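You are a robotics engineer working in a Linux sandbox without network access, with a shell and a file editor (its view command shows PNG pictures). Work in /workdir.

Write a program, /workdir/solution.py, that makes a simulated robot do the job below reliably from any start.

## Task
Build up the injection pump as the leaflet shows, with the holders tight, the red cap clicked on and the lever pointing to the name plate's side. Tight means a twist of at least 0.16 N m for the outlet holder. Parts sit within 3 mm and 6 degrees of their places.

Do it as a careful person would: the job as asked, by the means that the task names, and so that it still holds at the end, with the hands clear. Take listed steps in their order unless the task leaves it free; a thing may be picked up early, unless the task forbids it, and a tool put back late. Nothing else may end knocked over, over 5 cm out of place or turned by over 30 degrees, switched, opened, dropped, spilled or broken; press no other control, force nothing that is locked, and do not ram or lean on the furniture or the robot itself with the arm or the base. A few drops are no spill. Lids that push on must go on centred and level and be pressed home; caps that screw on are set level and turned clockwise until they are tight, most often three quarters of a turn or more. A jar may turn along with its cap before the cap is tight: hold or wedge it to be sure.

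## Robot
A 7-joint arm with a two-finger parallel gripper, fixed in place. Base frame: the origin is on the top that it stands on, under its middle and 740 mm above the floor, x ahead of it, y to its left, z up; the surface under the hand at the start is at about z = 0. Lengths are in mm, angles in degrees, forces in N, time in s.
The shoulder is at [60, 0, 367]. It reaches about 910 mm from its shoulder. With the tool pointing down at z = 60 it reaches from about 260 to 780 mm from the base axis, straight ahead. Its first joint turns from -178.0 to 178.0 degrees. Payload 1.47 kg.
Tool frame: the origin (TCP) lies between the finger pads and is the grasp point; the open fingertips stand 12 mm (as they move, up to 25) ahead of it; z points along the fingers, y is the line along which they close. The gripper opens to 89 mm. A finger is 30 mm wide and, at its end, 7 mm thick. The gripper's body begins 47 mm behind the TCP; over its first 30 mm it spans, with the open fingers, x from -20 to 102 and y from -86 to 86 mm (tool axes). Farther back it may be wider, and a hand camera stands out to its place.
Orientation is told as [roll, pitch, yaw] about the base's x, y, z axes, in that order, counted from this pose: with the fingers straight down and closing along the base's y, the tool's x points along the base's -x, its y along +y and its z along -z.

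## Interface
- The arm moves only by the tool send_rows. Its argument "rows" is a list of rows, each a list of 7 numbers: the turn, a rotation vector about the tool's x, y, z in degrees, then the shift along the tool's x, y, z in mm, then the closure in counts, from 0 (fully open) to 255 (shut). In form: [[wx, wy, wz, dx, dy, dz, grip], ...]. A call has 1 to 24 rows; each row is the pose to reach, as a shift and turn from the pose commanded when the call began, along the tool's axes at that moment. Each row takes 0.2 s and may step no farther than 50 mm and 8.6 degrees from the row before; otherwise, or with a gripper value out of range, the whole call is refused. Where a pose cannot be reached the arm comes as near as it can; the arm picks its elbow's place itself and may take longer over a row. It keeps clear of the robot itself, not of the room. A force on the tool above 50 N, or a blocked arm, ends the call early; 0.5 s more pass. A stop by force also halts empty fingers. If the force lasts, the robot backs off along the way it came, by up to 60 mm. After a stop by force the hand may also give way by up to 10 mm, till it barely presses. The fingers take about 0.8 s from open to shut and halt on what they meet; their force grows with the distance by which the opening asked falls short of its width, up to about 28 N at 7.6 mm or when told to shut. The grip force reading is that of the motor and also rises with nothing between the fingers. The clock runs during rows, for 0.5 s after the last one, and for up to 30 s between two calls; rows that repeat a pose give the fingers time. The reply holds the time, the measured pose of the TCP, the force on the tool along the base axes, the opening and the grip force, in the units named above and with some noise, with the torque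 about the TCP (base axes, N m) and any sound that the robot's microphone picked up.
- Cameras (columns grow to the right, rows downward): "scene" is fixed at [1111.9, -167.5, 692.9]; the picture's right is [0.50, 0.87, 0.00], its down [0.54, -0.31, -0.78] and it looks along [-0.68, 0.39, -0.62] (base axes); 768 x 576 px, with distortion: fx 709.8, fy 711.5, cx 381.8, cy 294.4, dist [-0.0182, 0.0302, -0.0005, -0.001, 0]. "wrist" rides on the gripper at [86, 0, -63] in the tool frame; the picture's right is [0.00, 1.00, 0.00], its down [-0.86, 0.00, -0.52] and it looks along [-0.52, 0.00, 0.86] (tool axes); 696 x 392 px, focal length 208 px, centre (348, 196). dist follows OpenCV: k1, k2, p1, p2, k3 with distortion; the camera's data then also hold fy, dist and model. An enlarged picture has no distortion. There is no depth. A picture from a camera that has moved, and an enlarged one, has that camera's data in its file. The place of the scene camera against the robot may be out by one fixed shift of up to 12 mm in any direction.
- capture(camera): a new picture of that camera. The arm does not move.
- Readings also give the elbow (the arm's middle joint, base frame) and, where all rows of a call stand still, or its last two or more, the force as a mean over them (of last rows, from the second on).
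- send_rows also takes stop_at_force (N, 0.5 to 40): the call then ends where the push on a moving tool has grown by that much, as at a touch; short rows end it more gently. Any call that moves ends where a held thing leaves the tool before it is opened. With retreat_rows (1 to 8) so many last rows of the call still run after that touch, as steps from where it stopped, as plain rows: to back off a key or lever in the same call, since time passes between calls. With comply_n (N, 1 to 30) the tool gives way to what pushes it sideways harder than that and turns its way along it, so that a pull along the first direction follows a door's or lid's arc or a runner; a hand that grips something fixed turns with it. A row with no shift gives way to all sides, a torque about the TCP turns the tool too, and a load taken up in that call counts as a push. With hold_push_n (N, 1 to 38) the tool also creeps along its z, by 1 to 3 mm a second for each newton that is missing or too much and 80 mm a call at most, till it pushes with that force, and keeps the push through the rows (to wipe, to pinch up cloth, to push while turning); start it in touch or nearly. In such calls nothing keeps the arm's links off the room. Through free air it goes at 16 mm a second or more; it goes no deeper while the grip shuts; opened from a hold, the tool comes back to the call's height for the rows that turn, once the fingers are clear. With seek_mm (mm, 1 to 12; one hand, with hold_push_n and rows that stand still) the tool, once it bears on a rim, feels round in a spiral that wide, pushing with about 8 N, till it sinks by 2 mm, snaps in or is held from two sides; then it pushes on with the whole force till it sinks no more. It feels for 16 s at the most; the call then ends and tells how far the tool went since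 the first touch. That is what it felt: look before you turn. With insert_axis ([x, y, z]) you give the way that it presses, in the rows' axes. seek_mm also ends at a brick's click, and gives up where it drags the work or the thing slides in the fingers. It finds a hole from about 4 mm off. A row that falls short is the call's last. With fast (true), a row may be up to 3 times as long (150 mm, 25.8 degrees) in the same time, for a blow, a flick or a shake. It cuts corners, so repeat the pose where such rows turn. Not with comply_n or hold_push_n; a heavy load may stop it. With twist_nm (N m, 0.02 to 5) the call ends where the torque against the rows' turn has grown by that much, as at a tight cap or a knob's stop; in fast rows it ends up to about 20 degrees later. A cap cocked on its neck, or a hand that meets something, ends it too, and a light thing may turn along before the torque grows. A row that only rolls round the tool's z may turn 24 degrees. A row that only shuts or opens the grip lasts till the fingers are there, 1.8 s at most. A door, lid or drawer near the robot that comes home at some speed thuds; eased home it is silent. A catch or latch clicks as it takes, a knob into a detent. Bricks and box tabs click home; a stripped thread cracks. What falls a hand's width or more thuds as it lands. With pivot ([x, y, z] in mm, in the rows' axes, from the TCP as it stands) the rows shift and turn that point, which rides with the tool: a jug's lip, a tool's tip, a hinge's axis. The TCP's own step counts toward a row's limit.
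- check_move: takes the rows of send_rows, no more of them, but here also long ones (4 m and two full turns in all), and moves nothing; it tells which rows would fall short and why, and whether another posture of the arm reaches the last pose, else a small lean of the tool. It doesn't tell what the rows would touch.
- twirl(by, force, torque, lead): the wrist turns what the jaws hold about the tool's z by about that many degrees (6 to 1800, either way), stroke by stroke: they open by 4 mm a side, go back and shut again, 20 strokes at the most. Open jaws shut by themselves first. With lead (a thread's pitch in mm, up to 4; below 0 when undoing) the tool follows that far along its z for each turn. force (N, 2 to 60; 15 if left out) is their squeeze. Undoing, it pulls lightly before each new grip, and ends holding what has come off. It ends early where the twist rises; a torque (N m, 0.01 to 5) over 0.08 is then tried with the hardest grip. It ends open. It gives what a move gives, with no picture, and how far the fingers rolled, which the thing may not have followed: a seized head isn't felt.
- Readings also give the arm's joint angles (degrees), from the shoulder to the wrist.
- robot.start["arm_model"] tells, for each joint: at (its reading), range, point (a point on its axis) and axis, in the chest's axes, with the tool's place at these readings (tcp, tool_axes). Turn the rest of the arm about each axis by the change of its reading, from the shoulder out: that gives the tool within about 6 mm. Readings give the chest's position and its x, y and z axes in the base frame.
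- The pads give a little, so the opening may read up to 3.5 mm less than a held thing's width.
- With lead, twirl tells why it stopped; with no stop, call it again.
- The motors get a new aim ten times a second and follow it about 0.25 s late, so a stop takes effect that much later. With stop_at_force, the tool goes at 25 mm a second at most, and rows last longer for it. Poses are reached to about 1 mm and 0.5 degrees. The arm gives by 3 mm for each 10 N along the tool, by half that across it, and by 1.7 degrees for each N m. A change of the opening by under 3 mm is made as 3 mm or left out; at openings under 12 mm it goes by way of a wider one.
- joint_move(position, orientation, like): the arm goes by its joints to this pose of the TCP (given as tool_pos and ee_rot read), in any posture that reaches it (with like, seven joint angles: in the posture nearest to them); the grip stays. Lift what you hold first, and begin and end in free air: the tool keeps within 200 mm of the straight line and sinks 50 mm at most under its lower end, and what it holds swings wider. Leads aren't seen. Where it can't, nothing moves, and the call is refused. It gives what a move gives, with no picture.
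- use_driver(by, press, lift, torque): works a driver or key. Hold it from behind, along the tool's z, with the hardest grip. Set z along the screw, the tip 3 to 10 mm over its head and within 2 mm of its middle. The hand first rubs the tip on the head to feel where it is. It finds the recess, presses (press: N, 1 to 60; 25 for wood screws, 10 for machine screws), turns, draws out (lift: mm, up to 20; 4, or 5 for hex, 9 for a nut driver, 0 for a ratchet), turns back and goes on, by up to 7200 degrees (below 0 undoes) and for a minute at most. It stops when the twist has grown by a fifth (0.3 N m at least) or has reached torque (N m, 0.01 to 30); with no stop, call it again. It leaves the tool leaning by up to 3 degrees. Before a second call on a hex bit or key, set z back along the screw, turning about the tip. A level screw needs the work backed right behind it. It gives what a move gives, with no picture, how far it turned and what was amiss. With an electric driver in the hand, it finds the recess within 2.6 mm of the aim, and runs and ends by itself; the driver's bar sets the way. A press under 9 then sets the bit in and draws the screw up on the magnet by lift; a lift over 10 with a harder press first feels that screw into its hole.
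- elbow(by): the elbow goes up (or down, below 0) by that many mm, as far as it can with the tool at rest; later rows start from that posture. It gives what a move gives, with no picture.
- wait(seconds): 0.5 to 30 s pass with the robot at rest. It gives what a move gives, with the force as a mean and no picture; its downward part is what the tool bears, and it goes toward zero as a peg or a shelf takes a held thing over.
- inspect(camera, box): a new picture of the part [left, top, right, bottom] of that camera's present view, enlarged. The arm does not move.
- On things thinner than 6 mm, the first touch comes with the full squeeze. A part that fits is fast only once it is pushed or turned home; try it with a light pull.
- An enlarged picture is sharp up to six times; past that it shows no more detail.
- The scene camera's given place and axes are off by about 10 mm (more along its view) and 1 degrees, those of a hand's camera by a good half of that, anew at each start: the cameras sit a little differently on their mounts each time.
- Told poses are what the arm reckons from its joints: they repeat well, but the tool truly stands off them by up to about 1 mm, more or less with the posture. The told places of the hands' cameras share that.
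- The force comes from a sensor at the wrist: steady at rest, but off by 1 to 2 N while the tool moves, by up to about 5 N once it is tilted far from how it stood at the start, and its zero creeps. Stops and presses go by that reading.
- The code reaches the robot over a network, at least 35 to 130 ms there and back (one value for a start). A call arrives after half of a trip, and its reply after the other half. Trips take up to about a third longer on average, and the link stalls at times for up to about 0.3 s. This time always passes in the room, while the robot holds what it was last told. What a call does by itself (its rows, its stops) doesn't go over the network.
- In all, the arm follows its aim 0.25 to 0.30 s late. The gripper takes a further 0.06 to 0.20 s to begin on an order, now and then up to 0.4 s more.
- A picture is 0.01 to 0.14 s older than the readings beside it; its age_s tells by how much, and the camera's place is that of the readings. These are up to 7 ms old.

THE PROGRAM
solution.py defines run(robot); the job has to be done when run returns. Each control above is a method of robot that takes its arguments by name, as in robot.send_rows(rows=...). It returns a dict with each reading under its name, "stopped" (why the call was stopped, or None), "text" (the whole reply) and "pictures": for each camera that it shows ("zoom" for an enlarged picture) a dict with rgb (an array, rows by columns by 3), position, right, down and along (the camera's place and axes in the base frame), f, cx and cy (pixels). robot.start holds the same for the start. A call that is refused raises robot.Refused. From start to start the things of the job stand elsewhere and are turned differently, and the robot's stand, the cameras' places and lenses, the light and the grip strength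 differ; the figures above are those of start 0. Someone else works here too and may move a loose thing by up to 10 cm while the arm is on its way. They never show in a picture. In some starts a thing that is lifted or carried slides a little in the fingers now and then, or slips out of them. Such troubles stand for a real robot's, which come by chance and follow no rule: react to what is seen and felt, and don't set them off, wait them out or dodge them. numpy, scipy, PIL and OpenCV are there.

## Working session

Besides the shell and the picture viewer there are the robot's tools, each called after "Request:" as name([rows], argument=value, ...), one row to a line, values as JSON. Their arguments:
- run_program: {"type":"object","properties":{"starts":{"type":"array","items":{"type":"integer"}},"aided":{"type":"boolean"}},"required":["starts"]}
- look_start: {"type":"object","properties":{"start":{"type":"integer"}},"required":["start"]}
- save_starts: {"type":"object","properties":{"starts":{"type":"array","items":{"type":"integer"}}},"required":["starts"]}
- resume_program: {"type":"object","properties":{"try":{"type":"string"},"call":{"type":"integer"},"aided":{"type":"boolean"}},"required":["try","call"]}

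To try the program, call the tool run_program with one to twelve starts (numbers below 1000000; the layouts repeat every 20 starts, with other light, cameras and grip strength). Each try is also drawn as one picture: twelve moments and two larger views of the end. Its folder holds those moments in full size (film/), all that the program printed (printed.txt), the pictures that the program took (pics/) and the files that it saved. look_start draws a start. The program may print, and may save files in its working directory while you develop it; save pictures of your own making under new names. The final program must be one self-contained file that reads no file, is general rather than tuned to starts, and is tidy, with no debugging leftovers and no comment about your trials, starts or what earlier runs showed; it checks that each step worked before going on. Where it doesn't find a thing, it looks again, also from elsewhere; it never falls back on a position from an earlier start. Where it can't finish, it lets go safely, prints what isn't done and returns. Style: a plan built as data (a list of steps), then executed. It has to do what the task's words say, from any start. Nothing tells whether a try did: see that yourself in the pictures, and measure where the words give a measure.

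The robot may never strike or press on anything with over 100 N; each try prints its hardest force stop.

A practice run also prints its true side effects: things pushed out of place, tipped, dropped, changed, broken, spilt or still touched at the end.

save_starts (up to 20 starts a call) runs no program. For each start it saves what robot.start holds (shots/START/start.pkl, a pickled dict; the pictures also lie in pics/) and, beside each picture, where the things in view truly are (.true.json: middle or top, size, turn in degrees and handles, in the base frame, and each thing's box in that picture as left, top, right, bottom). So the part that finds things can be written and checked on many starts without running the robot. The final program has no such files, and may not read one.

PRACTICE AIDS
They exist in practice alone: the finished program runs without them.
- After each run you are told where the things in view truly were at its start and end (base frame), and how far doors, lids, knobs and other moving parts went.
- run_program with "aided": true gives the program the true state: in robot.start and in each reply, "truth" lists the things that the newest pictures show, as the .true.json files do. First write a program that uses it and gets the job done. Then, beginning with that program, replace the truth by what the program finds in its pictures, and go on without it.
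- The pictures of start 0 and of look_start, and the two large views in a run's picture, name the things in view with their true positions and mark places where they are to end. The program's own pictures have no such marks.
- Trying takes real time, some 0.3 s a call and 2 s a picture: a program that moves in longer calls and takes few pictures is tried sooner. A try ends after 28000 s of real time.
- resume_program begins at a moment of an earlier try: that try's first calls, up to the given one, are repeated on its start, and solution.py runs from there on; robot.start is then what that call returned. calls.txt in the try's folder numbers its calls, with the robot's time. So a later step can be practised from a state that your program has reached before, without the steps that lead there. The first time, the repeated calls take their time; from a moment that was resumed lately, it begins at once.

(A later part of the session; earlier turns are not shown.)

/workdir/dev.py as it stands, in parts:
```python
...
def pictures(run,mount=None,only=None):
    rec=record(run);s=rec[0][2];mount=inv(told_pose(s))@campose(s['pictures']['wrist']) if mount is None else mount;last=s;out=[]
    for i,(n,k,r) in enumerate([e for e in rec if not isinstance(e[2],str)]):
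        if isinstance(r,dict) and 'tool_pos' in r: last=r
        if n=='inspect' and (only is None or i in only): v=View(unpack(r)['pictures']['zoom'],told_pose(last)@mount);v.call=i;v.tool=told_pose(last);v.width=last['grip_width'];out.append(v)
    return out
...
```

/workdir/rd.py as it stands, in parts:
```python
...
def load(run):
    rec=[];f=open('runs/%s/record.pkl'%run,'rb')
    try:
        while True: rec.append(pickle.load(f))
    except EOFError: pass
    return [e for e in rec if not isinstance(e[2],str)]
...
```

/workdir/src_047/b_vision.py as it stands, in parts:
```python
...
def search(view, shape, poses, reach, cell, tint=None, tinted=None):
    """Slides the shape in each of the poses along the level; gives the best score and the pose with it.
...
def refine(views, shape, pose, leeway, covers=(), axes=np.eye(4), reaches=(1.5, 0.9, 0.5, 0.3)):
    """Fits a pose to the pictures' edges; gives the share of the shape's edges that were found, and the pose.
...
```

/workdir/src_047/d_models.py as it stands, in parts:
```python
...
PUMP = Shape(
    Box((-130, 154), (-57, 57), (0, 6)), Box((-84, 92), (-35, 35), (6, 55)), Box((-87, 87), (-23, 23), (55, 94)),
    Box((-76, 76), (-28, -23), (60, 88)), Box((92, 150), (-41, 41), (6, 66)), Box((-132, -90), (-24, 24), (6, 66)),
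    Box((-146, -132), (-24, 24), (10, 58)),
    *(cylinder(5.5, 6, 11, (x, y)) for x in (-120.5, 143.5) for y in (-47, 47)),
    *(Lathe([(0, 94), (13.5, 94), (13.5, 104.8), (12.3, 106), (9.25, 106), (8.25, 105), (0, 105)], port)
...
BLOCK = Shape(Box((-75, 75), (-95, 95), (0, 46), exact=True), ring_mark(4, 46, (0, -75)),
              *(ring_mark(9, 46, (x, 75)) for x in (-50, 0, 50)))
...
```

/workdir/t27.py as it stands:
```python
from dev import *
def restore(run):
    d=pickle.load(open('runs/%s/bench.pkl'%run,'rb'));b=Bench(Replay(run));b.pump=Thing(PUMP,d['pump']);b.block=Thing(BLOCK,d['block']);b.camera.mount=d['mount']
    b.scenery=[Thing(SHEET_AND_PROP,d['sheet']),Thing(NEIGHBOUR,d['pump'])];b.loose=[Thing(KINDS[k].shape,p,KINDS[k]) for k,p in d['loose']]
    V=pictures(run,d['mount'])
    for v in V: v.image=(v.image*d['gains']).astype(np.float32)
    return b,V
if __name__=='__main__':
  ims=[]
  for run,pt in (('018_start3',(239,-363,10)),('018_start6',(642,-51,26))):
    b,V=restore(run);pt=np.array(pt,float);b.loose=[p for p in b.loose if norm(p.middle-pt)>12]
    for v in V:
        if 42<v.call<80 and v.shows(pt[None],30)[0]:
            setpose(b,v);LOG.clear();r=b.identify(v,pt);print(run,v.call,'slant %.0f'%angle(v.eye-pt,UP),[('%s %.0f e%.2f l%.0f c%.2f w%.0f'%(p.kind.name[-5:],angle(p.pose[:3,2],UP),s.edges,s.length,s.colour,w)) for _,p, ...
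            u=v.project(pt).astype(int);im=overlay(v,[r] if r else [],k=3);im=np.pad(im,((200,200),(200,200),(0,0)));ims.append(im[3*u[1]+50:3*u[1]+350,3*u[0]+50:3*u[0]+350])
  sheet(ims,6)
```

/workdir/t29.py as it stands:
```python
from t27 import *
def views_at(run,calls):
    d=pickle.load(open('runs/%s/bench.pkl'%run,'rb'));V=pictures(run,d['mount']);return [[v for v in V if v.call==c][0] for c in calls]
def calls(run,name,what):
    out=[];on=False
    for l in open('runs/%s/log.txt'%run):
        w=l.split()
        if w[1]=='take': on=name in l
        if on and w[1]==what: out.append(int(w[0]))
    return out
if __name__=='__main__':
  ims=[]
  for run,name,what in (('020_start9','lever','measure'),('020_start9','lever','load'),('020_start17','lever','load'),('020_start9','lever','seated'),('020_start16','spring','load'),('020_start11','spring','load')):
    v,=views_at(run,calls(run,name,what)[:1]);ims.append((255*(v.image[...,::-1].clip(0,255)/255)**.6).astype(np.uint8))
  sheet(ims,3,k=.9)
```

```bash
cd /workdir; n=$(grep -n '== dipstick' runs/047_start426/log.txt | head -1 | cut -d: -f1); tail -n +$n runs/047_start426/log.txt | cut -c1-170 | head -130
```

```text
 615 == dipstick t=1386
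 615 take dipstick [564. -92.   8.] RELAY cost 7.0 tilt 2/92 w64
 619 measure 0.62 [-0.42  0.8  -0.06  0.28  0.13  0.02]
 625 grip 64.4 64.0 [-0.19  0.3  -0.67  0.45 -0.24  0.3 ]
 628 TROUBLE the part did not come up with the hand
 632 pump 0.83 [-0.37  0.28 -0.95  0.01 -0.   -0.03]
 633 seated 0.08 [-0.02  0.14 -3.12  0.38 -0.05 -0.  ] e 0.07 c 0.04 slant 30
 636 pump 0.75 [ 0.09 -0.64 -0.16  0.01 -0.05  0.02]
 637 seated 0.81 [ 0.07  0.49 -7.68  0.14 -0.16  0.  ] e 0.65 c 0.79 slant 30
 640 pump 0.65 [ 0.32 -0.29  0.69  0.01 -0.05  0.02]
 641 seated 0.77 [ 0.07  0.48 -8.05  0.23 -0.2   0.  ] e 0.64 c 0.72 slant 30
 644 pump 0.67 [ 0.4  -0.56  0.22  0.01 -0.04  0.03]
 645 seated 0.76 [ 0.03  0.38 -7.8   0.26 -0.21  0.  ] e 0.67 c 0.77 slant 30
 648 pump 0.59 [-0.01 -1.4   0.04  0.   -0.01 -0.01]
 649 seated 0.92 [-0.35  0.17  0.13  0.37  1.18  1.32] e 0.72 c 0.86 slant 30
 652 pump 0.66 [ 0.29 -1.33  0.11  0.   -0.01 -0.01]
 653 seated 0.91 [ 0.06  0.69 -0.54  0.32 -0.21  0.  ] e 0.94 c 0.78 slant 30
 659 examine dipstick [ 595. -130.    8.] 94 -> ('dipstick', '94', array([-0.8, -1.1, -0.1])) 
 659 == dipstick t=1465
 659 take dipstick [ 594. -131.    8.] RELAY cost 7.6 tilt 5/94 w64
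 663 measure 0.00 [ 0. -0. -0.  0. -0.  0.]
 669 examine dipstick [ 596. -131.    8.] 94 -> ('dipstick', '180', array([22.2, 27.3, 23.8])) 
 669 SLOW plan 88 s
 669 take dipstick [ 618. -104.   32.] RELAY cost 8.1 tilt 45/135 w6
 673 measure 0.16 [ 3.81 -1.99  0.01 -0.41  0.26  4.04]
 679 examine dipstick [ 596. -131.    8.] 94 -> ('dipstick', '94', array([-3.3, -1. ,  0. ])) 
 679 take dipstick [ 592. -132.    8.] RELAY cost 7.4 tilt 5/94 w64
 683 measure 0.00 [ 0.  0.  0. -0.  0. -0.]
 689 examine dipstick [ 596. -131.    8.] 94 -> ('dipstick', '94', array([-3.5, -1.3,  0. ])) 
 689 take dipstick [ 592. -132.    8.] RELAY cost 7.3 tilt 5/94 w64
 693 measure 0.00 [-0.  0. -0. -0. -0. -0.]
 699 examine dipstick [ 595. -131.    8.] 94 -> ('dipstick', '180', array([23. , 27. , 23.9])) 
 699 SLOW plan 91 s
 699 take dipstick [ 618. -104.   32.] RELAY cost 8.1 tilt 45/135 w6
 703 measure 0.16 [ 3.65 -2.54  0.1  -0.2  -0.21  4.01]
 709 examine dipstick [ 596. -132.    8.] 94 -> ('dipstick', '180', array([22. , 27.7, 23.9])) 
 709 SLOW plan 88 s
 709 take dipstick [ 618. -104.   32.] RELAY cost 8.1 tilt 45/135 w6
 713 measure 0.23 [ 3.36 -2.31  0.03 -0.03 -0.03  4.  ]
 719 examine dipstick [ 595. -131.    8.] 94 -> ('dipstick', '94', array([-2.1, -2.1, -0. ])) 
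 719 take dipstick [ 593. -133.    8.] RELAY cost 8.1 tilt 5/94 w64
 723 measure 0.00 [-0. -0.  0.  0. -0.  0.]
 729 examine dipstick [ 596. -131.    8.] 94 -> ('dipstick', '180', array([22.6, 27.6, 23.9])) 
 729 SLOW plan 84 s
 729 take dipstick [ 618. -104.   32.] RELAY cost 8.1 tilt 45/135 w6
 733 measure 0.18 [ 3.87 -2.73 -0.09  0.34 -0.08  3.97]
 739 examine dipstick [ 596. -131.    8.] 94 -> ('dipstick', '94', array([-3.6, -0.7,  0.1])) 
 739 take dipstick [ 592. -132.    8.] RELAY cost 7.4 tilt 5/94 w64
 743 measure 0.00 [-0. -0.  0. -0. -0.  0.]
 749 examine dipstick [ 595. -131.    8.] 94 -> ('dipstick', '94', array([-2.7, -1.5,  0. ])) 
 749 take dipstick [ 593. -132.    8.] RELAY cost 7.4 tilt 5/94 w64
 753 measure 0.00 [ 0.  0. -0. -0.  0.  0.]
 759 examine dipstick [ 596. -131.    8.] 94 -> ('dipstick', '180', array([22.2, 27.1, 23.9])) 
 759 TROUBLE the dipstick could not be taken
 764 pump 0.24 [-0.   -0.47 -0.02 -0.    0.    0.01]
 765 seated 0.10 [ 0.1   0.14 -3.1   0.31  0.84 -0.  ] e 0.14 c 0.04 slant 30
 768 pump 0.18 [-0.16  0.29 -0.11  0.   -0.01  0.01]
 769 seated 0.25 [ 1.19  1.21 -4.49  1.98 -1.94  0.  ] e 0.52 c 0.76 slant 30
 770 pump 0.13 [ 0.32  0.21 -0.26  0.   -0.   -0.01]
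 771 seated 0.13 [ 0.07 -0.1  -0.12 -0.88 -0.12  0.01] e -0.13 c 0.00 slant 35
 772 pump 0.11 [ 0.22  0.31 -0.09  0.   -0.   -0.02]
 773 seated 0.15 [ 0.4   0.8   2.97  0.16 -0.    0.  ] e 0.27 c 0.00 slant 32
 774 pump 0.10 [ 0.18  0.16  0.13  0.    0.   -0.01]
 775 seated 0.08 [ 0.08  0.12  4.63  0.   -0.21 -0.  ] e 0.16 c 0.00 slant 27
 778 pump 0.16 [ 0.51  0.1  -0.09  0.   -0.   -0.01]
 779 seated 0.20 [-0.17  0.34 -9.38 -0.   -0.79  0.  ] e 0.40 c 0.72 slant 30
 780 pump 0.14 [ 0.34  0.35 -0.08 -0.   -0.   -0.01]
 781 seated 0.18 [ 0.42 -0.06 -1.26  0.58 -0.75  0.  ] e 0.16 c 0.00 slant 34
 782 pump 0.12 [ 0.43  0.2   0.    0.    0.   -0.01]
 783 seated 0.14 [-0.28 -0.08 -0.38 -0.11  0.17 -0.  ] e 0.13 c 0.00 slant 32
 784 pump 0.12 [ 0.73 -0.23 -0.    0.   -0.    0.  ]
 785 seated 0.10 [-0.5  -0.06  0.08  0.04  0.45 -0.  ] e 0.20 c 0.00 slant 27
 788 pump 0.20 [ 0.4  -0.14 -0.23  0.   -0.    0.02]
 789 seated 0.25 [ 2.46  0.39 -6.02  0.43 -3.87  0.04] e 0.53 c 0.67 slant 30
 790 pump 0.18 [ 0.21  0.37 -0.22 -0.    0.    0.01]
 791 seated 0.18 [-0.56  0.18 -0.06  0.6   0.8   0.  ] e 0.09 c 0.00 slant 34
 792 pump 0.14 [ 0.14  0.26 -0.17 -0.    0.   -0.01]
 793 seated 0.12 [ 0.02  0.2   0.01  0.37 -0.4   0.  ] e 0.13 c 0.00 slant 32
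 794 pump 0.17 [ 0.25  0.72 -0.81  0.    0.01 -0.02]
 795 seated 0.08 [ 0.11  0.14  3.64  0.03 -0.26  0.  ] e 0.10 c 0.00 slant 27
 798 pump 0.18 [ 0.23  0.26 -0.03 -0.   -0.    0.01]
 799 seated 0.35 [ 0.07 -1.76  0.42 -1.05 -0.74  1.37] e 0.56 c 0.78 slant 30
 802 pump 0.18 [-0.93  0.   -0.41  0.    0.    0.01]
 803 seated 0.91 [-1.81  0.3  -0.96  0.47 -0.4  -0.  ] e 0.94 c 0.81 slant 30
 813 examine dipstick [ 664. -185.   86.] 0 -> None 
 816 examine lever [ 580. -147.    9.] 90 -> ('dipstick', '94', array([14.6, 15.2, -0.7])) 
 819 mark [ 467. -118.   10.] ('lever', array([472., -92.,   9.]))
 823 leaflet 0.90
 827 block 1.41 0.80
 866 examine pumping element [ 506. -117.   26.] 0 -> ('delivery valve', '180', array([ -3. ,  -6.3, -10. ])) 
 869 examine dipstick [ 595. -130.    8.] 94 -> ('dipstick', '94', array([-1.6, -1.6, -0.1])) 
 873 examine lever [418. 275.   9.] 90 -> ('lever', '90', array([ -3.5, -12.5,   0. ])) 
 874 TROUBLE the arm was stopped on its way: the force on the tool passed its limit at 56 N (the readings are from after the stop); the commanded pose is now the measured
 875 TROUBLE the arm was stopped on its way: the force on the tool passed its limit at 72 N (the readings are from after the stop); the commanded pose is now the measured
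 878 pump 0.07 [-0.57 -0.19 -0.14  0.   -0.    0.  ]
 879 seated 0.11 [ 0.34  0.27 -2.95  0.34  0.57 -0.  ] e 0.15 c 0.04 slant 30
 882 pump 0.11 [ 0.76 -0.71 -0.17  0.    0.    0.  ]
 883 seated 0.08 [ 0.25 -0.22  2.7  -0.49 -0.14  0.  ] e 0.13 c 0.00 slant 30
 886 pump 0.10 [ 0.61 -0.62  0.12  0.    0.    0.  ]
 887 seated 0.09 [ 0.25 -0.07  0.35 -0.72 -0.77  0.  ] e 0.19 c 0.00 slant 30
 890 pump 0.27 [-1.24 -0.13 -0.44  0.    0.    0.  ]
 891 seated 0.08 [ 0.09  0.04 -0.59  0.17 -0.1   0.  ] e 0.09 c 0.00 slant 30
 894 pump 0.18 [ 0.52  0.43 -0.14 -0.   -0.    0.  ]
 895 seated 0.35 [-0.09 -0.79  0.64  0.55  1.28 -0.55] e 0.59 c 0.79 slant 30
 898 pump 0.28 [-1.58  0.03 -0.55 -0.    0.01  0.03]
 899 seated 0.91 [-1.81 -0.04 -1.16  0.47 -0.38 -0.  ] e 0.94 c 0.81 slant 30
 906 leaflet 0.88
 910 block 1.41 0.76
 949 examine dipstick [ 595. -130.    8.] 94 -> ('dipstick', '94', array([-1.7, -1.5, -0.1])) 
 952 mark [478.  74.  10.] ('lever', array([497.,  55.,   9.]))
 955 mark [ 471. -105.   10.] None
1038 examine lever [578.  72.   9.] 90 -> None 
1041 mark [578.  72.   9.] None
1044 mark [387. 186.  10.] None
1047 mark [520.  69.  10.] None
1050 mark [408. 172.  10.] None
1054 mark [476. 101.  10.] None
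1055 TROUBLE the arm was stopped on its way: the force on the tool passed its limit at 69 N (the readings are from after the stop); the commanded pose is now the measured
1059 pump 0.07 [-0.61 -0.28 -0.32  0.   -0.    0.  ]
1060 seated 0.10 [ 0.43  0.31 -3.34  0.8   1.   -0.  ] e 0.14 c 0.04 slant 30
1063 pump 0.07 [-0.11 -0.47 -0.29  0.   -0.   -0.01]
1064 seated 0.08 [-0.1  -0.21  0.27 -0.9  -0.02 -0.  ] e 0.11 c 0.00 slant 30
1067 pump 0.16 [ 0.35  0.19  0.29 -0.   -0.   -0.01]
1068 seated 0.09 [-0.1  -0.18  1.78 -0.18  0.52 -0.  ] e 0.23 c 0.00 slant 30
1071 pump 0.22 [ 0.48  0.22  0.62 -0.   -0.   -0.01]
1072 seated 0.06 [-0.   -0.08  1.45 -0.06 -0.34 -0.  ] e 0.15 c 0.00 slant 30
1075 pump 0.26 [-0.03  0.   -0.02  0.   -0.   -0.  ]
1076 seated 0.87 [ 0.59  0.18 -0.37  0.26  0.83  1.36] e 0.73 c 0.85 slant 30
1079 pump 0.39 [ 0.3  -0.5   0.18  0.   -0.    0.02]
1080 seated 0.92 [ 0.29 -0.57 -0.37  0.44 -0.18 -0.  ] e 0.94 c 0.78 slant 30
```

View /workdir/runs/047_start426/film.png

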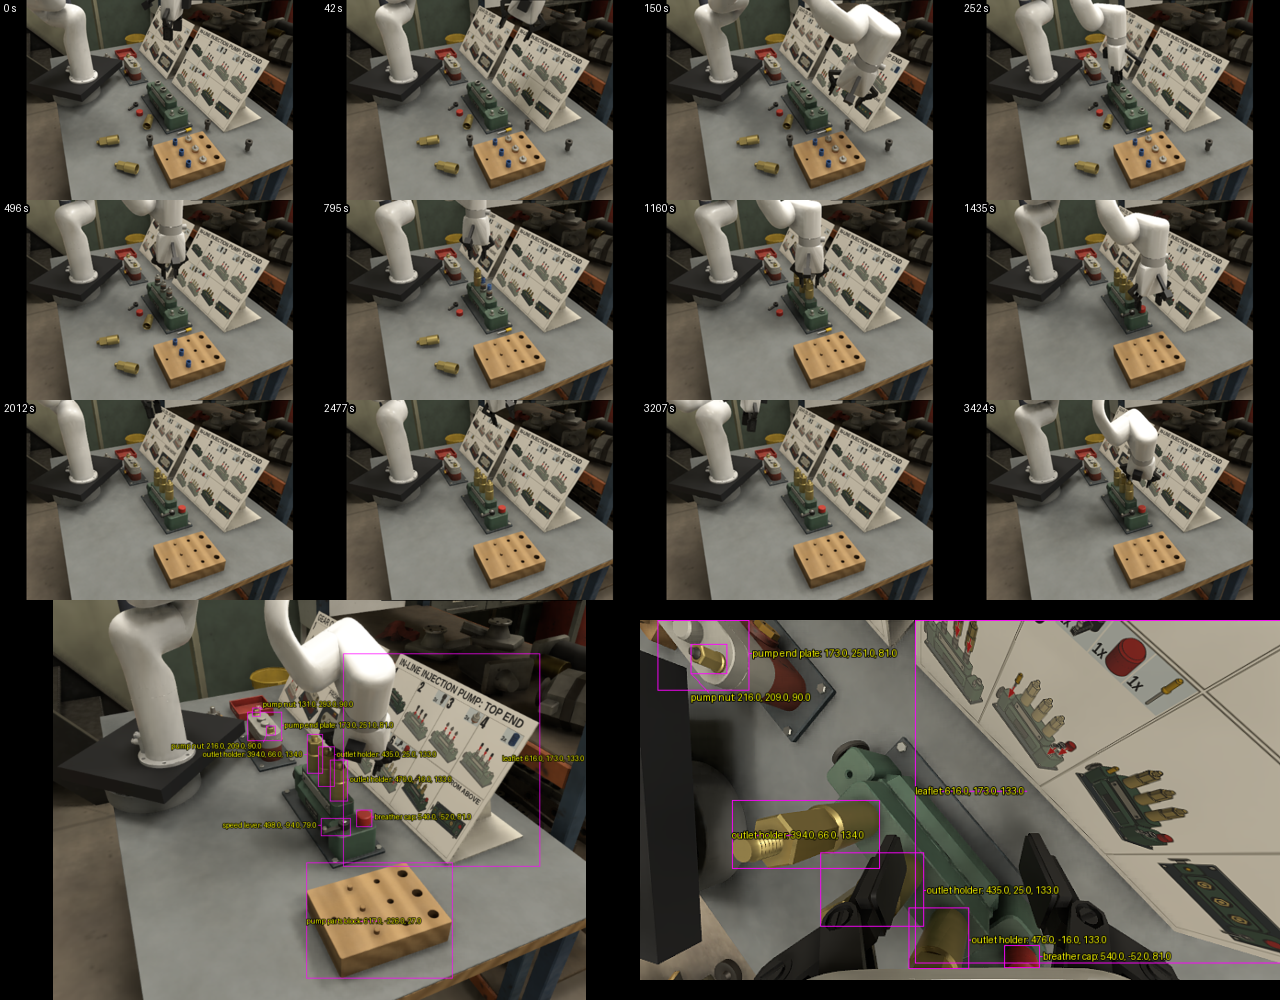

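```bash
cd /workdir; cat t43.py; cat rd.py; python rd.py 047_start426 754 772 | cut -c1-220; python t43.py 047_start426 632 636 663 669 764 768
```

```text
from t29 import *
def show(items,cols,k=1):
    ims=[];C={}
    for run,c in items:
        if run not in C: C[run]=pictures(run,only=[c for r,c in items if r==run])
        v=[v for v in C[run] if v.call==c][0];im=(255*(v.image[...,::-1].clip(0,255)/255)**.7).astype(np.uint8).copy()
        cv2.putText(im,'%s %d'%(run[4:],c),(5,20),0,.6,(0,255,255),2);ims.append(im)
    sheet(ims,cols,k=k)
if __name__=='__main__':
    a=sys.argv[1:];items=[]
    for w in a:
        if '_' in w: run=w
        else: items.append((run,int(w)))
    show(items,3 if len(items)>4 else 2,k=.66 if len(items)>4 else .9)
import pickle,sys,numpy as np
def load(run):
    rec=[];f=open('runs/%s/record.pkl'%run,'rb')
    try:
        while True: rec.append(pickle.load(f))
    except EOFError: pass
    return [e for e in rec if not isinstance(e[2],str)]
def line(i,e):
    n,k,r=e
    return '%d %s %s pos%s F%s w%s %s %s'%(i,n,{a:b for a,b in k.items() if a not in('rows','position','orientation','like','box','camera')},r.get('tool_pos'),r.get('contact_force'),r.get('grip_width'),(r.get('stopped') or '')[:110],r.get('heard') or '')
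if __name__=='__main__':
    rec=load(sys.argv[1])
    if len(sys.argv)>2:
        for i in range(int(sys.argv[2]),int(sys.argv[3])+1): print(line(i,rec[i]))
    else:
        for i,e in enumerate(rec):
            s=e[2].get('stopped')
            if s and not any(w in s for w in('twist','sank')): print(line(i,e))
754 joint_move {} pos[591.7, -61.8, 342.8] F[0.2, 0.2, 0.4] w74.9  
755 wait {'seconds': 0.5} pos[592.0, -61.8, 342.2] F[0.1, 0.3, 0.8] w74.9  
756 inspect {} posNone FNone wNone  
757 joint_move {} pos[588.4, -69.3, 175.6] F[0.2, 0.2, 1.0] w74.9  
758 wait {'seconds': 0.5} pos[588.5, -69.3, 175.8] F[-0.1, 0.2, 1.0] w74.9  
759 inspect {} posNone FNone wNone  
760 joint_move {} pos[626.2, -124.0, 216.4] F[1.1, 1.1, 0.3] w74.9  
761 joint_move {} pos[350.0, -3.9, 227.2] F[0.9, -0.3, -1.0] w74.9  
762 joint_move {} pos[349.6, -3.5, 177.5] F[0.9, -0.7, -0.7] w74.9  
763 wait {'seconds': 0.5} pos[349.5, -3.4, 177.9] F[0.4, -0.4, -0.7] w74.9  
764 inspect {} posNone FNone wNone  
765 inspect {} posNone FNone wNone  
766 joint_move {} pos[345.8, -57.8, 220.4] F[0.5, -0.6, -1.3] w74.9  
767 wait {'seconds': 0.5} pos[346.0, -57.8, 220.5] F[0.5, -0.7, -1.2] w74.9  
768 inspect {} posNone FNone wNone  
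769 inspect {} posNone FNone wNone  
770 inspect {} posNone FNone wNone  
771 inspect {} posNone FNone wNone  
772 inspect {} posNone FNone wNone  
```

View /workdir/my/a.png

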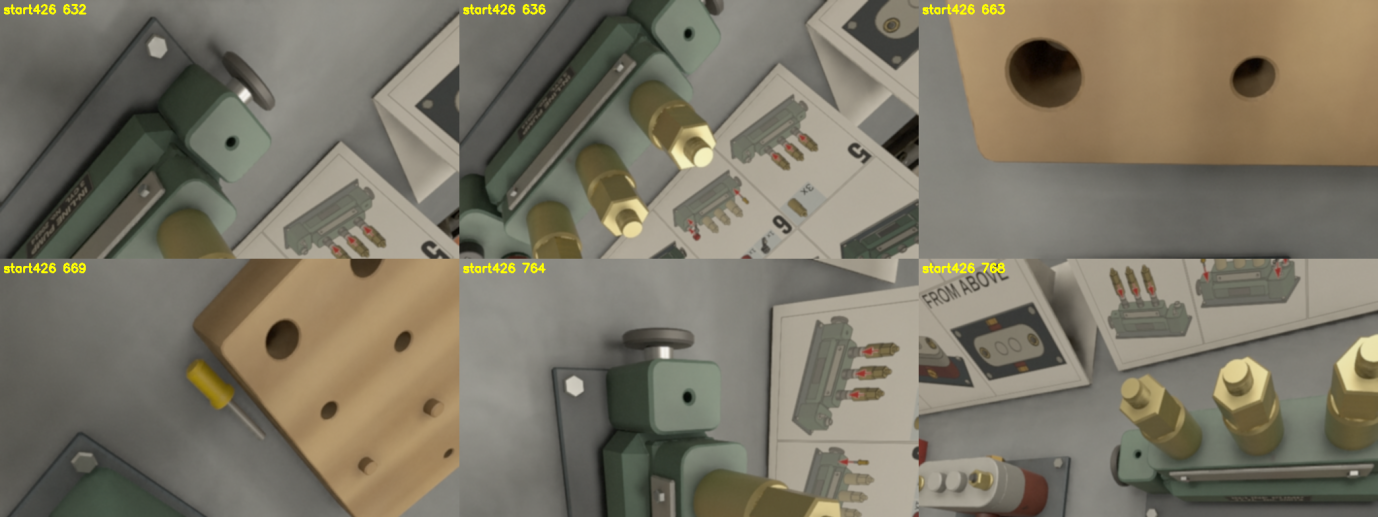

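```bash
cd /workdir; cat t29.py; python rd.py 047_start426 619 680 | grep -v inspect | cut -c1-200; python rd.py 047_start426 | cut -c1-200
```

```text
from t27 import *
def views_at(run,calls):
    d=pickle.load(open('runs/%s/bench.pkl'%run,'rb'));V=pictures(run,d['mount']);return [[v for v in V if v.call==c][0] for c in calls]
def calls(run,name,what):
    out=[];on=False
    for l in open('runs/%s/log.txt'%run):
        w=l.split()
        if w[1]=='take': on=name in l
        if on and w[1]==what: out.append(int(w[0]))
    return out
if __name__=='__main__':
  ims=[]
  for run,name,what in (('020_start9','lever','measure'),('020_start9','lever','load'),('020_start17','lever','load'),('020_start9','lever','seated'),('020_start16','spring','load'),('020_start11','spring','load')):
    v,=views_at(run,calls(run,name,what)[:1]);ims.append((255*(v.image[...,::-1].clip(0,255)/255)**.6).astype(np.uint8))
  sheet(ims,3,k=.9)
620 send_rows {'stop_at_force': 10} pos[571.6, -98.2, 34.0] F[0.3, -0.2, 0.2] w75.2  
621 send_rows {'stop_at_force': 10} pos[570.7, -98.2, 25.0] F[0.5, -0.3, 0.2] w75.2  
622 send_rows {} pos[570.5, -98.1, 26.2] F[0.4, -0.3, 0.2] w75.2  
623 send_rows {} pos[571.8, -98.3, 26.0] F[0.4, -0.3, 0.1] w75.2  
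624 send_rows {} pos[571.6, -97.9, 24.9] F[0.5, 0.0, 0.1] w75.2  
625 send_rows {} pos[571.5, -98.1, 25.0] F[0.4, -0.3, 0.1] w64.0  
626 send_rows {'stop_at_force': 25, 'comply_n': 3} pos[572.8, -96.9, 76.7] F[0.0, -0.3, 0.7] w14.0 stopped in row 8: the held thing left the tool; the commanded pose is now the measured one 
627 send_rows {} pos[572.4, -96.4, 75.7] F[0.5, -0.3, 0.2] w74.9  
628 send_rows {} pos[574.3, -94.7, 145.8] F[0.6, -0.5, 0.0] w74.9  
629 joint_move {} pos[472.5, -13.7, 249.1] F[0.8, -0.4, -0.3] w74.9  
630 joint_move {} pos[363.5, 40.7, 205.2] F[0.8, -0.3, -1.1] w74.9  
631 wait {'seconds': 0.5} pos[363.2, 40.3, 204.8] F[0.9, -0.5, -0.9] w74.9  
634 joint_move {} pos[401.9, 1.9, 277.5] F[0.8, -0.3, -0.9] w74.9  
635 wait {'seconds': 0.5} pos[401.8, 2.2, 277.1] F[0.6, -0.2, -0.8] w74.9  
638 joint_move {} pos[419.5, 8.6, 288.3] F[0.7, -0.2, -0.2] w74.9  
639 wait {'seconds': 0.5} pos[419.6, 8.3, 288.3] F[0.7, -0.3, -0.3] w74.9  
642 joint_move {} pos[460.8, -32.7, 288.0] F[0.8, -0.1, -0.1] w74.9  
643 wait {'seconds': 0.5} pos[460.5, -32.3, 288.1] F[0.8, -0.2, -0.2] w74.9  
646 joint_move {} pos[494.9, -97.8, 259.7] F[0.5, -0.2, 0.1] w74.9  
647 wait {'seconds': 0.5} pos[494.7, -97.8, 259.3] F[0.6, 0.1, -0.4] w74.9  
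650 joint_move {} pos[524.3, -67.7, 259.1] F[0.6, -0.2, -0.6] w74.9  
651 wait {'seconds': 0.5} pos[524.7, -67.5, 258.9] F[0.8, -0.2, -0.3] w74.9  
654 joint_move {} pos[523.7, -45.5, 334.3] F[0.8, 0.1, 0.4] w74.9  
655 wait {'seconds': 0.5} pos[523.8, -45.7, 334.0] F[0.7, 0.2, 0.5] w74.9  
657 joint_move {} pos[531.6, -122.5, 174.0] F[0.9, 0.0, 0.1] w74.9  
658 wait {'seconds': 0.5} pos[532.3, -122.6, 174.6] F[0.9, 0.1, -0.1] w74.9  
660 send_rows {} pos[532.3, -122.6, 174.6] F[1.1, 0.3, 0.0] w74.9  
661 joint_move {} pos[587.1, -122.9, 95.3] F[0.3, -0.3, 0.2] w74.9  
662 wait {'seconds': 0.5} pos[587.3, -123.3, 96.0] F[0.2, -0.3, 0.1] w74.9  
664 joint_move {} pos[593.9, -60.9, 342.4] F[0.3, 0.1, 0.5] w74.9  
665 wait {'seconds': 0.5} pos[593.7, -60.9, 342.1] F[0.3, 0.0, 0.5] w74.9  
667 joint_move {} pos[588.4, -69.6, 175.1] F[-0.1, 0.1, 0.5] w74.9  
668 wait {'seconds': 0.5} pos[588.5, -69.6, 175.2] F[0.0, 0.2, 0.7] w74.9  
670 send_rows {} pos[588.5, -69.5, 175.2] F[0.0, 0.1, 0.7] w11.2  
671 joint_move {} pos[619.0, -82.8, 132.6] F[-0.1, 0.1, 0.9] w11.2  
672 wait {'seconds': 0.5} pos[618.9, -82.9, 132.6] F[-0.1, 0.1, 0.9] w11.2  
674 joint_move {} pos[617.4, -33.7, 366.0] F[0.2, -0.3, 0.5] w11.2  
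675 wait {'seconds': 0.5} pos[617.4, -33.9, 365.7] F[0.2, -0.2, 0.4] w11.2  
677 joint_move {} pos[603.4, -24.1, 151.0] F[-0.6, -0.2, 0.8] w11.2  
678 wait {'seconds': 0.5} pos[603.2, -24.1, 150.9] F[-0.2, -0.2, 0.7] w11.2  
680 send_rows {} pos[603.2, -24.1, 150.8] F[-0.4, -0.3, 0.8] w75.2  
134 send_rows {'stop_at_force': 8.0, 'comply_n': 2} pos[394.8, 65.6, 157.1] F[0.2, 0.0, -0.8] w22.8 stopped in row 12: the force on the tool changed by as much as was asked; the commanded pose now lie
162 send_rows {'stop_at_force': 8.0, 'comply_n': 2} pos[436.1, 23.7, 157.4] F[-0.6, 0.5, 0.0] w22.8 stopped in row 12: the force on the tool changed by as much as was asked; the commanded pose now lie
189 send_rows {'stop_at_force': 8.0, 'comply_n': 2} pos[478.7, -18.2, 162.7] F[-0.9, -0.6, -0.1] w22.8 stopped in row 12: the force on the tool changed by as much as was asked; the commanded pose now 
205 send_rows {'stop_at_force': 25, 'comply_n': 3} pos[602.3, -173.9, 92.9] F[-2.6, 0.9, 6.1] w0.0 stopped in row 3: the held thing left the tool; the commanded pose is now the measured one 
277 send_rows {'stop_at_force': 8.0, 'comply_n': 2} pos[477.5, -17.8, 157.1] F[-0.7, 0.3, 0.4] w22.8 stopped in row 6: the force on the tool changed by as much as was asked; the commanded pose now lie
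307 send_rows {'stop_at_force': 8.0, 'comply_n': 2} pos[395.5, 64.8, 173.2] F[0.0, 0.1, 0.1] w16.1 stopped in row 6: the force on the tool changed by as much as was asked; the commanded pose now lies 
385 send_rows {'stop_at_force': 8.0, 'comply_n': 2} pos[379.5, 50.8, 122.7] F[-0.1, 0.7, -5.1] w33.6 stopped in row 24: the force on the tool changed by as much as was asked; the commanded pose now li
466 send_rows {'stop_at_force': 25, 'comply_n': 3} pos[329.7, -242.4, 63.7] F[1.0, 0.1, 0.1] w0.0 stopped in row 5: the held thing left the tool; the commanded pose is now the measured one 
591 send_rows {'stop_at_force': 8.0, 'comply_n': 2} pos[540.8, -52.2, 106.5] F[0.2, -0.5, 0.3] w28.7 stopped in row 8: the force on the tool changed by as much as was asked; the commanded pose now lie
626 send_rows {'stop_at_force': 25, 'comply_n': 3} pos[572.8, -96.9, 76.7] F[0.0, -0.3, 0.7] w14.0 stopped in row 8: the held thing left the tool; the commanded pose is now the measured one 
874 joint_move {} pos[412.1, 74.8, 162.9] F[2.1, 1.9, -0.8] w74.9 the force on the tool passed its limit at 56 N (the readings are from after the stop); the commanded pose is n 
875 joint_move {} pos[408.5, 84.9, 165.9] F[1.4, 11.1, 0.5] w73.8 the force on the tool passed its limit at 72 N (the readings are from after the stop); the commanded pose is n 
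1055 joint_move {} pos[520.5, 10.0, 161.3] F[0.8, 2.4, 1.0] w73.8 the force on the tool passed its limit at 69 N (the readings are from after the stop); the commanded pose is n 
1236 joint_move {} pos[416.5, 71.6, 139.0] F[-2.1, -0.5, -0.2] w75.6 the force on the tool passed its limit at 82 N (the readings are from after the stop); the commanded pose is n 
1606 joint_move {} pos[478.4, 38.6, 169.0] F[-1.1, 1.0, 1.0] w78.8 the force on the tool passed its limit at 87 N (the readings are from after the stop); the commanded pose is n 
1782 joint_move {} pos[491.7, 52.3, 139.9] F[4.0, 1.5, 0.0] w72.4 the force on the tool passed its limit at 61 N (the readings are from after the stop); the commanded pose is n 
```

```bash
cd /workdir; ls runs/047_start426/*.pkl; grep -n -A12 'def pictures' t*.py | head -30; cat > t94.py <<'E'
from t44 import *
run='047_start426'
for s in sorted(glob.glob('runs/%s/state*.pkl'%run),key=lambda s:int(s.split('state')[1][:-4]))[-5:]:
    d=pickle.load(open(s,'rb'));print(s[-12:],d['pump'][:3,3].round(2),d['mount'][:3,3].round(2),d['block'][:3,3].round(1))
d=pickle.load(open('runs/%s/state659.pkl'%run,'rb'))
calls=[632,636,648,652,656,659,663,666,669,676,679,689,759,764,768,798,802,878,1079]
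for v in pictures(run,d['mount'],only=calls):
    if v.call not in calls: continue
    out=[]
    for shape,pose in ((PUMP,d['pump']),(BLOCK,d['block'])):
        try:
            s,p=search(v,shape,[pose],12,1.0);s2,p=refine([v],shape,p,(3,3,1,.2,.2,.5));out.append('%.2f %s'%(s2,(p[:3,3]-pose[:3,3]).round(1)))
        except Exception as e: out.append('-')
    print(v.call,out)
E
OMP_NUM_THREADS=1 python t94.py
```

```text
runs/047_start426/bench.pkl
runs/047_start426/record.pkl
runs/047_start426/state112.pkl
runs/047_start426/state142.pkl
runs/047_start426/state1427.pkl
runs/047_start426/state170.pkl
runs/047_start426/state197.pkl
runs/047_start426/state210.pkl
runs/047_start426/state231.pkl
runs/047_start426/state258.pkl
runs/047_start426/state285.pkl
runs/047_start426/state315.pkl
runs/047_start426/state334.pkl
runs/047_start426/state359.pkl
runs/047_start426/state410.pkl
runs/047_start426/state454.pkl
runs/047_start426/state474.pkl
runs/047_start426/state541.pkl
runs/047_start426/state569.pkl
runs/047_start426/state615.pkl
runs/047_start426/state659.pkl
state541.pkl [435.82  23.43  -0.27] [ 88.92  -0.86 -66.6 ] [ 616.9 -227.8   -0.1]
state569.pkl [435.82  23.43  -0.27] [ 88.92  -0.86 -66.6 ] [ 616.9 -227.8   -0.1]
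state615.pkl [435.82  23.43  -0.27] [ 88.92  -0.86 -66.6 ] [ 616.9 -227.8   -0.1]
state659.pkl [435.82  23.43  -0.27] [ 88.92  -0.86 -66.6 ] [ 616.9 -227.8   -0.1]
tate1427.pkl [435.82  23.43  -0.27] [ 88.92  -0.86 -66.6 ] [ 617.2 -228.1   -0.1]
632 ['0.08 [-0.7 -0.  -0.6]', '0.00 [  8.5 -11.9  -0. ]']
636 ['0.14 [-5.1  1.7  0.3]', '0.00 [14.4 -3.2  0. ]']
648 ['0.14 [ 1.5 -3.4 -0.7]', '0.81 [ 1.8 -0.7 -1.1]']
652 ['0.17 [-1.8 -3.  -0.2]', '0.72 [ 2.4 -0.9 -1.7]']
656 ['0.16 [ 2.  -1.1  0. ]', '0.82 [ 1.2 -0.1 -1.5]']
659 ['0.00 [-1.2 -2.4  0. ]', '0.76 [-0.8 -1.1  0.7]']
663 ['0.00 [ 12.2 -21.6   0. ]', '0.79 [ 0.6  0.1 -1.3]']
666 ['0.16 [ 0.9 -2.5 -0.2]', '0.65 [ 1.8 -0.4 -1.3]']
669 ['0.00 [ 2.4 -2.4  0. ]', '0.73 [ 1.1  1.  -0.1]']
676 ['0.22 [-0.9  0.2  0.4]', '0.68 [ 1.4 -0.1 -0.9]']
679 ['0.00 [ 0.2 -3.5  0. ]', '0.76 [ 0.5  0.3 -1.3]']
689 ['0.00 [ 2.4 -2.4  0. ]', '0.72 [1.1 0.9 0.1]']
759 ['0.00 [ 2.4 -2.4  0. ]', '0.73 [1.2 0.8 0. ]']
764 ['0.07 [-4.1  2.9 -0. ]', '0.00 [-29.8  13.4  -0. ]']
768 ['0.09 [-1.8  0.1 -0.2]', '0.00 [ 5.  13.6  0. ]']
798 ['0.15 [ 0.6  1.7 -0.1]', '0.97 [-1.1  0.9 -1. ]']
802 ['0.20 [-1.6  1.8 -0.5]', '0.58 [-0.7  1.8 -0.3]']
878 ['0.08 [-3.3  2.8 -0. ]', '0.00 [-29.8  13.4  -0. ]']
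1079 ['0.16 [-1.9 -3.1 -0.1]', '0.70 [ 1.6 -0.9 -0.9]']
```

```bash
cd /workdir; cat src/b_vision.py | sed -n 1,175p; cat t27.py | head -30; head -20 runs/047_start426/log.txt
```

```text
# ----------------------------------------------------------------- vision

class View:
    """A picture and the pose of its camera (x right, y down, z along)."""

    def __init__(self, picture, pose, gains=1.0):
        self.pose, self.eye, self.focal = pose, pose[:3, 3], picture["f"]
        self.centre = np.array([picture["cx"], picture["cy"]]) - 0.5
        self.image = cv2.GaussianBlur((picture["rgb"] * gains).astype(np.float32), (0, 0), 0.8)
        self.size = np.array(self.image.shape[1::-1])

    def project(self, points):
        local = (points - self.eye) @ self.pose[:3, :3]
        return self.focal * local[..., :2] / np.maximum(local[..., 2:], 1) + self.centre

    def scale(self, point):
        """Pixels to the mm at a point."""
        return self.focal / max((point - self.eye) @ self.pose[:3, 2], 1)

    def shows(self, points, border=3):
        pixels = self.project(points)
        return ((pixels > border) & (pixels < self.size - border)).all(-1)

    def onto(self, pixels, point):
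        """Where the rays of pixels meet the level of a point."""
        rays = np.insert((pixels - self.centre) / self.focal, 2, 1, -1) @ self.pose[:3, :3].T
        return self.eye + rays * (point - self.eye)[2] / rays[..., 2:]

    def colours(self, points, image=None):
        """What the picture, or another image of its size, holds at a table of points."""
        image = self.image if image is None else image
        return cv2.remap(image, self.project(points).astype(np.float32), None, cv2.INTER_LINEAR)

    def sees(self, points, covers):
        """Which of the points lie in the picture with nothing in front of them."""
        shown = self.shows(points)
        if shown.any():
            depth = min(norm(points[shown] - self.eye, axis=1).min() - 40, 200)
            shown[shown] = ~hidden(points[shown], self.eye, covers, depth)
        return shown

    def silhouettes(self, things):
        mask = np.zeros(self.image.shape[:2], np.float32)
        for thing in things:
            for piece in thing.shape.pieces:
                points = carry(thing.pose, piece.surface(max(4, norm(piece.high - piece.low) / 12)))
                points = points[(points - self.eye) @ self.pose[:3, 2] > 25]
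                if len(points):
                    cv2.fillConvexPoly(mask, cv2.convexHull(np.round(self.project(points)).astype(np.int32)), 1)
        return mask

    def patch(self, point, cell, half, tint, thinning=0):
        """Maps of the edges and of a tint round a point, in cells of so many mm; and their zoom."""
        zoom = 1 / (cell * self.scale(point))
        warp, size = np.c_[zoom * np.eye(2), half - zoom * self.project(point)], (2 * half + 1,) * 2
        image = cv2.warpAffine(cv2.GaussianBlur(self.image, (0, 0), 0.6 / zoom), warp, size,
                               borderMode=cv2.BORDER_REPLICATE)
        maps = np.dstack([edge_directions(image, thinning), likeness(image, tint) if tint else np.zeros(size)])
        inside = cv2.warpAffine(np.ones(self.image.shape[:2], np.float32), warp, size)
        return (maps * inside[..., None]).astype(np.float32), zoom

    def outline(self, shape, pose, spacing, exact):
        """A shape's visible edge points in its own axes, their pixels, and the edges' normals there."""
        points, along = shape.edges(carry(inv(pose), self.eye[None])[0], spacing, exact)
        pixels = self.project(carry(pose, points))
        tangents = unit(self.project(carry(pose, points + 0.05 * along)) - pixels)
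        cells = np.round(pixels / (spacing * self.scale(pose[:3, 3])))
        kept = slice(None) if exact else np.unique(cells, axis=0, return_index=True)[1]
        return points[kept], pixels[kept], tangents[kept, ::-1] * (1, -1)

    def edges_across(self, pixels, normals, reach):
        """How far along each normal the nearest clear edge lies, and whether there is one."""
        steps = np.arange(-int(reach) - 2, int(reach) + 3)
        profile = 0
        for aside in (-1.5, 0, 1.5):
            at = pixels[:, None] + steps[:, None] * normals[:, None] + aside * (normals[:, None, ::-1] * (1, -1))
            profile = profile + cv2.remap(self.image, at.astype(np.float32), None, cv2.INTER_LINEAR,
                                          borderMode=cv2.BORDER_REPLICATE) / 3
        slope = norm(profile[:, 2:] - profile[:, :-2], axis=2) / 2
        before, here, after = slope[:, :-2], slope[:, 1:-1], slope[:, 2:]
        peaks = np.where((here >= before) & (here >= after), here * np.exp(-(steps[2:-2] / reach) ** 2), 0)
        best = np.arange(len(pixels)), peaks.argmax(1)
        between_pixels = 0.5 * (before - after) / np.minimum(before - 2 * here + after, -1e-6)
        return steps[2:-2][best[1]] + between_pixels[best], peaks[best] > 1.5


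def edge_directions(patch, thinning=0):
    """For each pixel, the doubled angle of the edge there as a vector that grows to 1 with its contrast.

    Thinning weakens smooth shading against sharp edges.
    """
    dx, dy = (cv2.Sobel(patch, cv2.CV_32F, *order, scale=1 / 8) for order in ((1, 0), (0, 1)))
    xx, yy, xy = (dx * dx).sum(2), (dy * dy).sum(2), (dx * dy).sum(2)
    grain, around = np.percentile((xx + yy)[::3, ::3], 30), cv2.GaussianBlur(xx + yy, (0, 0), 1.2)
    return np.dstack([xx - yy, 2 * xy]) / (xx + yy + 6 + 6 * min(grain, 3) + thinning * around)[..., None]


def doubled(normals):
    return np.c_[normals[:, 0] ** 2 - normals[:, 1] ** 2, 2 * normals.prod(1), np.zeros(len(normals))]


def likeness(image, tint):
    """How near each pixel comes to a tint, from 0 to 1."""
    logs = np.log(image + 4)
    return np.exp(-(norm(logs[..., ::2] - logs[..., 1:2] - tint, axis=-1) / (0.14 + 0.42 * norm(tint))) ** 2)


def search(view, shape, poses, reach, cell, tint=None, tinted=None):
    """Slides the shape in each of the poses along the level; gives the best score and the pose with it.

    The score tells how well the edges agree and, with a tint, how much of the shape or its tinted piece has it.
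    """
    middle = Thing(shape, poses[0]).middle
    inner, slack = int(1.3 * shape.radius / cell) + 3, int(reach / cell) + 1
    maps, zoom = view.patch(middle, cell, inner + slack, tint)
    anchor, best = view.project(middle), (-1, poses[0])
    for pose in poses:
        _, pixels, normals = view.outline(shape, pose, 2 * cell, exact=False)
        body = carry(pose, (tinted or shape).surface()) if tint else middle[None]
        body = view.project(body[~hidden(body, view.eye, [Thing(shape, pose)], 8)] if tinted else body)
        template = np.zeros((2 * inner + 1, 2 * inner + 1, 3), np.float32)
        for at, weights in ((pixels, doubled(normals)), (body, np.tile([0, 0, 0.5], (len(body), 1)))):
            column, row = np.clip(np.round(zoom * (at - anchor)).astype(int) + inner, 0, 2 * inner).T
            np.add.at(template, (row, column), weights / len(at))
        _, score, _, place = cv2.minMaxLoc(cv2.matchTemplate(maps, template, cv2.TM_CCORR))
        if score > best[0]:
            spot = Thing(shape, pose).middle
            found = view.onto(view.project(spot) + (np.array(place) - slack) / zoom, spot)
            best = score, moved(pose, found - spot)
    return best


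@dataclass
class Evidence:
    """What a picture says about a part that is thought to be there."""
    shown: float = 0.0    # the share of its edges that can be seen
    length: float = 0.0   # their length
    edges: float = 0.0    # how well the picture's edges follow them, up to 1
    colour: float = 0.0   # how much of it has its colour, up to 1


def evidence(view, part, covers, cell=0.7):
    points, pixels, normals = view.outline(part.shape, part.pose, 1.5, exact=False)
    body = carry(part.pose, part.shape.surface(4.0))
    shown, body = view.sees(carry(part.pose, points), covers), body[view.sees(body, covers)]
    if shown.sum() < 10 or not len(body):
        return Evidence()
    half = int(1.4 * part.shape.radius / cell)
    maps, zoom = view.patch(part.middle, cell, half, part.kind.tint)
    on_edges, on_body = (cv2.remap(maps, (zoom * (at[None] - view.project(part.middle)) + half).astype(np.float32),
                                   None, cv2.INTER_LINEAR)[0] for at in (pixels[shown], view.project(body)))
    return Evidence(shown.mean(), 1.5 * shown.sum(), (on_edges * doubled(normals[shown])).sum(1).mean(),
                    on_body[:, 2].mean())


def likeliest(view, shape, poses, covers, cell=0.6):
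    """Of many poses close to the first, the one whose edges the picture follows best."""
    points, _, normals = view.outline(shape, poses[0], 1.5, exact=True)
    shown = view.sees(carry(poses[0], points), covers)
    if shown.sum() < 10:
        return poses[0]
    middle, half = Thing(shape, poses[0]).middle, int((1.4 * shape.radius + 20) / cell)
    maps, zoom = view.patch(middle, cell, half, None, thinning=6)
    at = zoom * (view.project(carry(poses, points[shown])) - view.project(middle)) + half
    scores = (cv2.remap(maps, at.astype(np.float32), None, cv2.INTER_LINEAR) * doubled(normals[shown])).sum(-1)
    return poses[scores.mean(1).argmax()]


def steps_to(limit, step):
    """Values from 0 out to the limit on either side."""
    return np.array(sorted(np.arange(-(limit // step), limit // step + 1) * step, key=abs))


def best_of(rated):
    """The best of some pairs of a score and what it is for."""
from dev import *
def restore(run):
    d=pickle.load(open('runs/%s/bench.pkl'%run,'rb'));b=Bench(Replay(run));b.pump=Thing(PUMP,d['pump']);b.block=Thing(BLOCK,d['block']);b.camera.mount=d['mount']
    b.scenery=[Thing(SHEET_AND_PROP,d['sheet']),Thing(NEIGHBOUR,d['pump'])];b.loose=[Thing(KINDS[k].shape,p,KINDS[k]) for k,p in d['loose']]
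    V=pictures(run,d['mount'])
    for v in V: v.image=(v.image*d['gains']).astype(np.float32)
    return b,V
if __name__=='__main__':
  ims=[]
  for run,pt in (('018_start3',(239,-363,10)),('018_start6',(642,-51,26))):
    b,V=restore(run);pt=np.array(pt,float);b.loose=[p for p in b.loose if norm(p.middle-pt)>12]
    for v in V:
        if 42<v.call<80 and v.shows(pt[None],30)[0]:
            setpose(b,v);LOG.clear();r=b.identify(v,pt);print(run,v.call,'slant %.0f'%angle(v.eye-pt,UP),[('%s %.0f e%.2f l%.0f c%.2f w%.0f'%(p.kind.name[-5:],angle(p.pose[:3,2],UP),s.edges,s.length,s.colour,w)) for _,p,s,c,w in LOG])
            u=v.project(pt).astype(int);im=overlay(v,[r] if r else [],k=3);im=np.pad(im,((200,200),(200,200),(0,0)));ims.append(im[3*u[1]+50:3*u[1]+350,3*u[0]+50:3*u[0]+350])
  sheet(ims,6)
  14 pump 0.74
  25 pump 0.72
  30 pump 0.69
  35 pump 0.70
  40 pump 0.69
  45 leaflet 0.93
  49 block 1.37 0.76
  88 examine pumping element [ 795. -111.   26.] 0 -> ('pumping element', '0', array([ 0.7, -0.7, -0.1])) 
  91 examine dipstick [563. -92.   8.] 94 -> ('dipstick', '94', array([ 0.7, -0.9,  0. ])) 
  94 examine pumping element [ 472. -207.   26.] 0 -> ('pumping element', '0', array([ 0.2, -0.9, -0. ])) 
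  97 examine outlet holder [ 440. -330.   16.] 97 -> ('outlet holder', '97', array([-0.6, -0.5, -0.1])) 
 100 examine outlet holder [ 322. -247.   16.] 97 -> ('outlet holder', '97', array([-0.7, -0.7, -0. ])) 
 103 examine outlet holder [417. -89.  16.] 97 -> ('outlet holder', '96', array([-1. , -1.3, -0.1])) 
 106 examine pumping element [644. -52.  26.] 0 -> ('pumping element', '0', array([-0.8, -1. , -0. ])) 
 109 examine red cap [356. -45.   9.] 1 -> ('red cap', '0', array([-1.8, -2.4, -0.1])) 
 112 examine lever [307. -11.   8.] 0 -> ('lever', '0', array([-0.7, -1.2,  0. ])) 
 112 == pumping element 1 t=203
 112 loose 15
 112 take pumping element [ 472. -207.   26.] direct cost 3.0 tilt 0/0 w23
 116 measure 0.79 [-1.12  0.57 -0.54  0.4   0.07  1.97]
```

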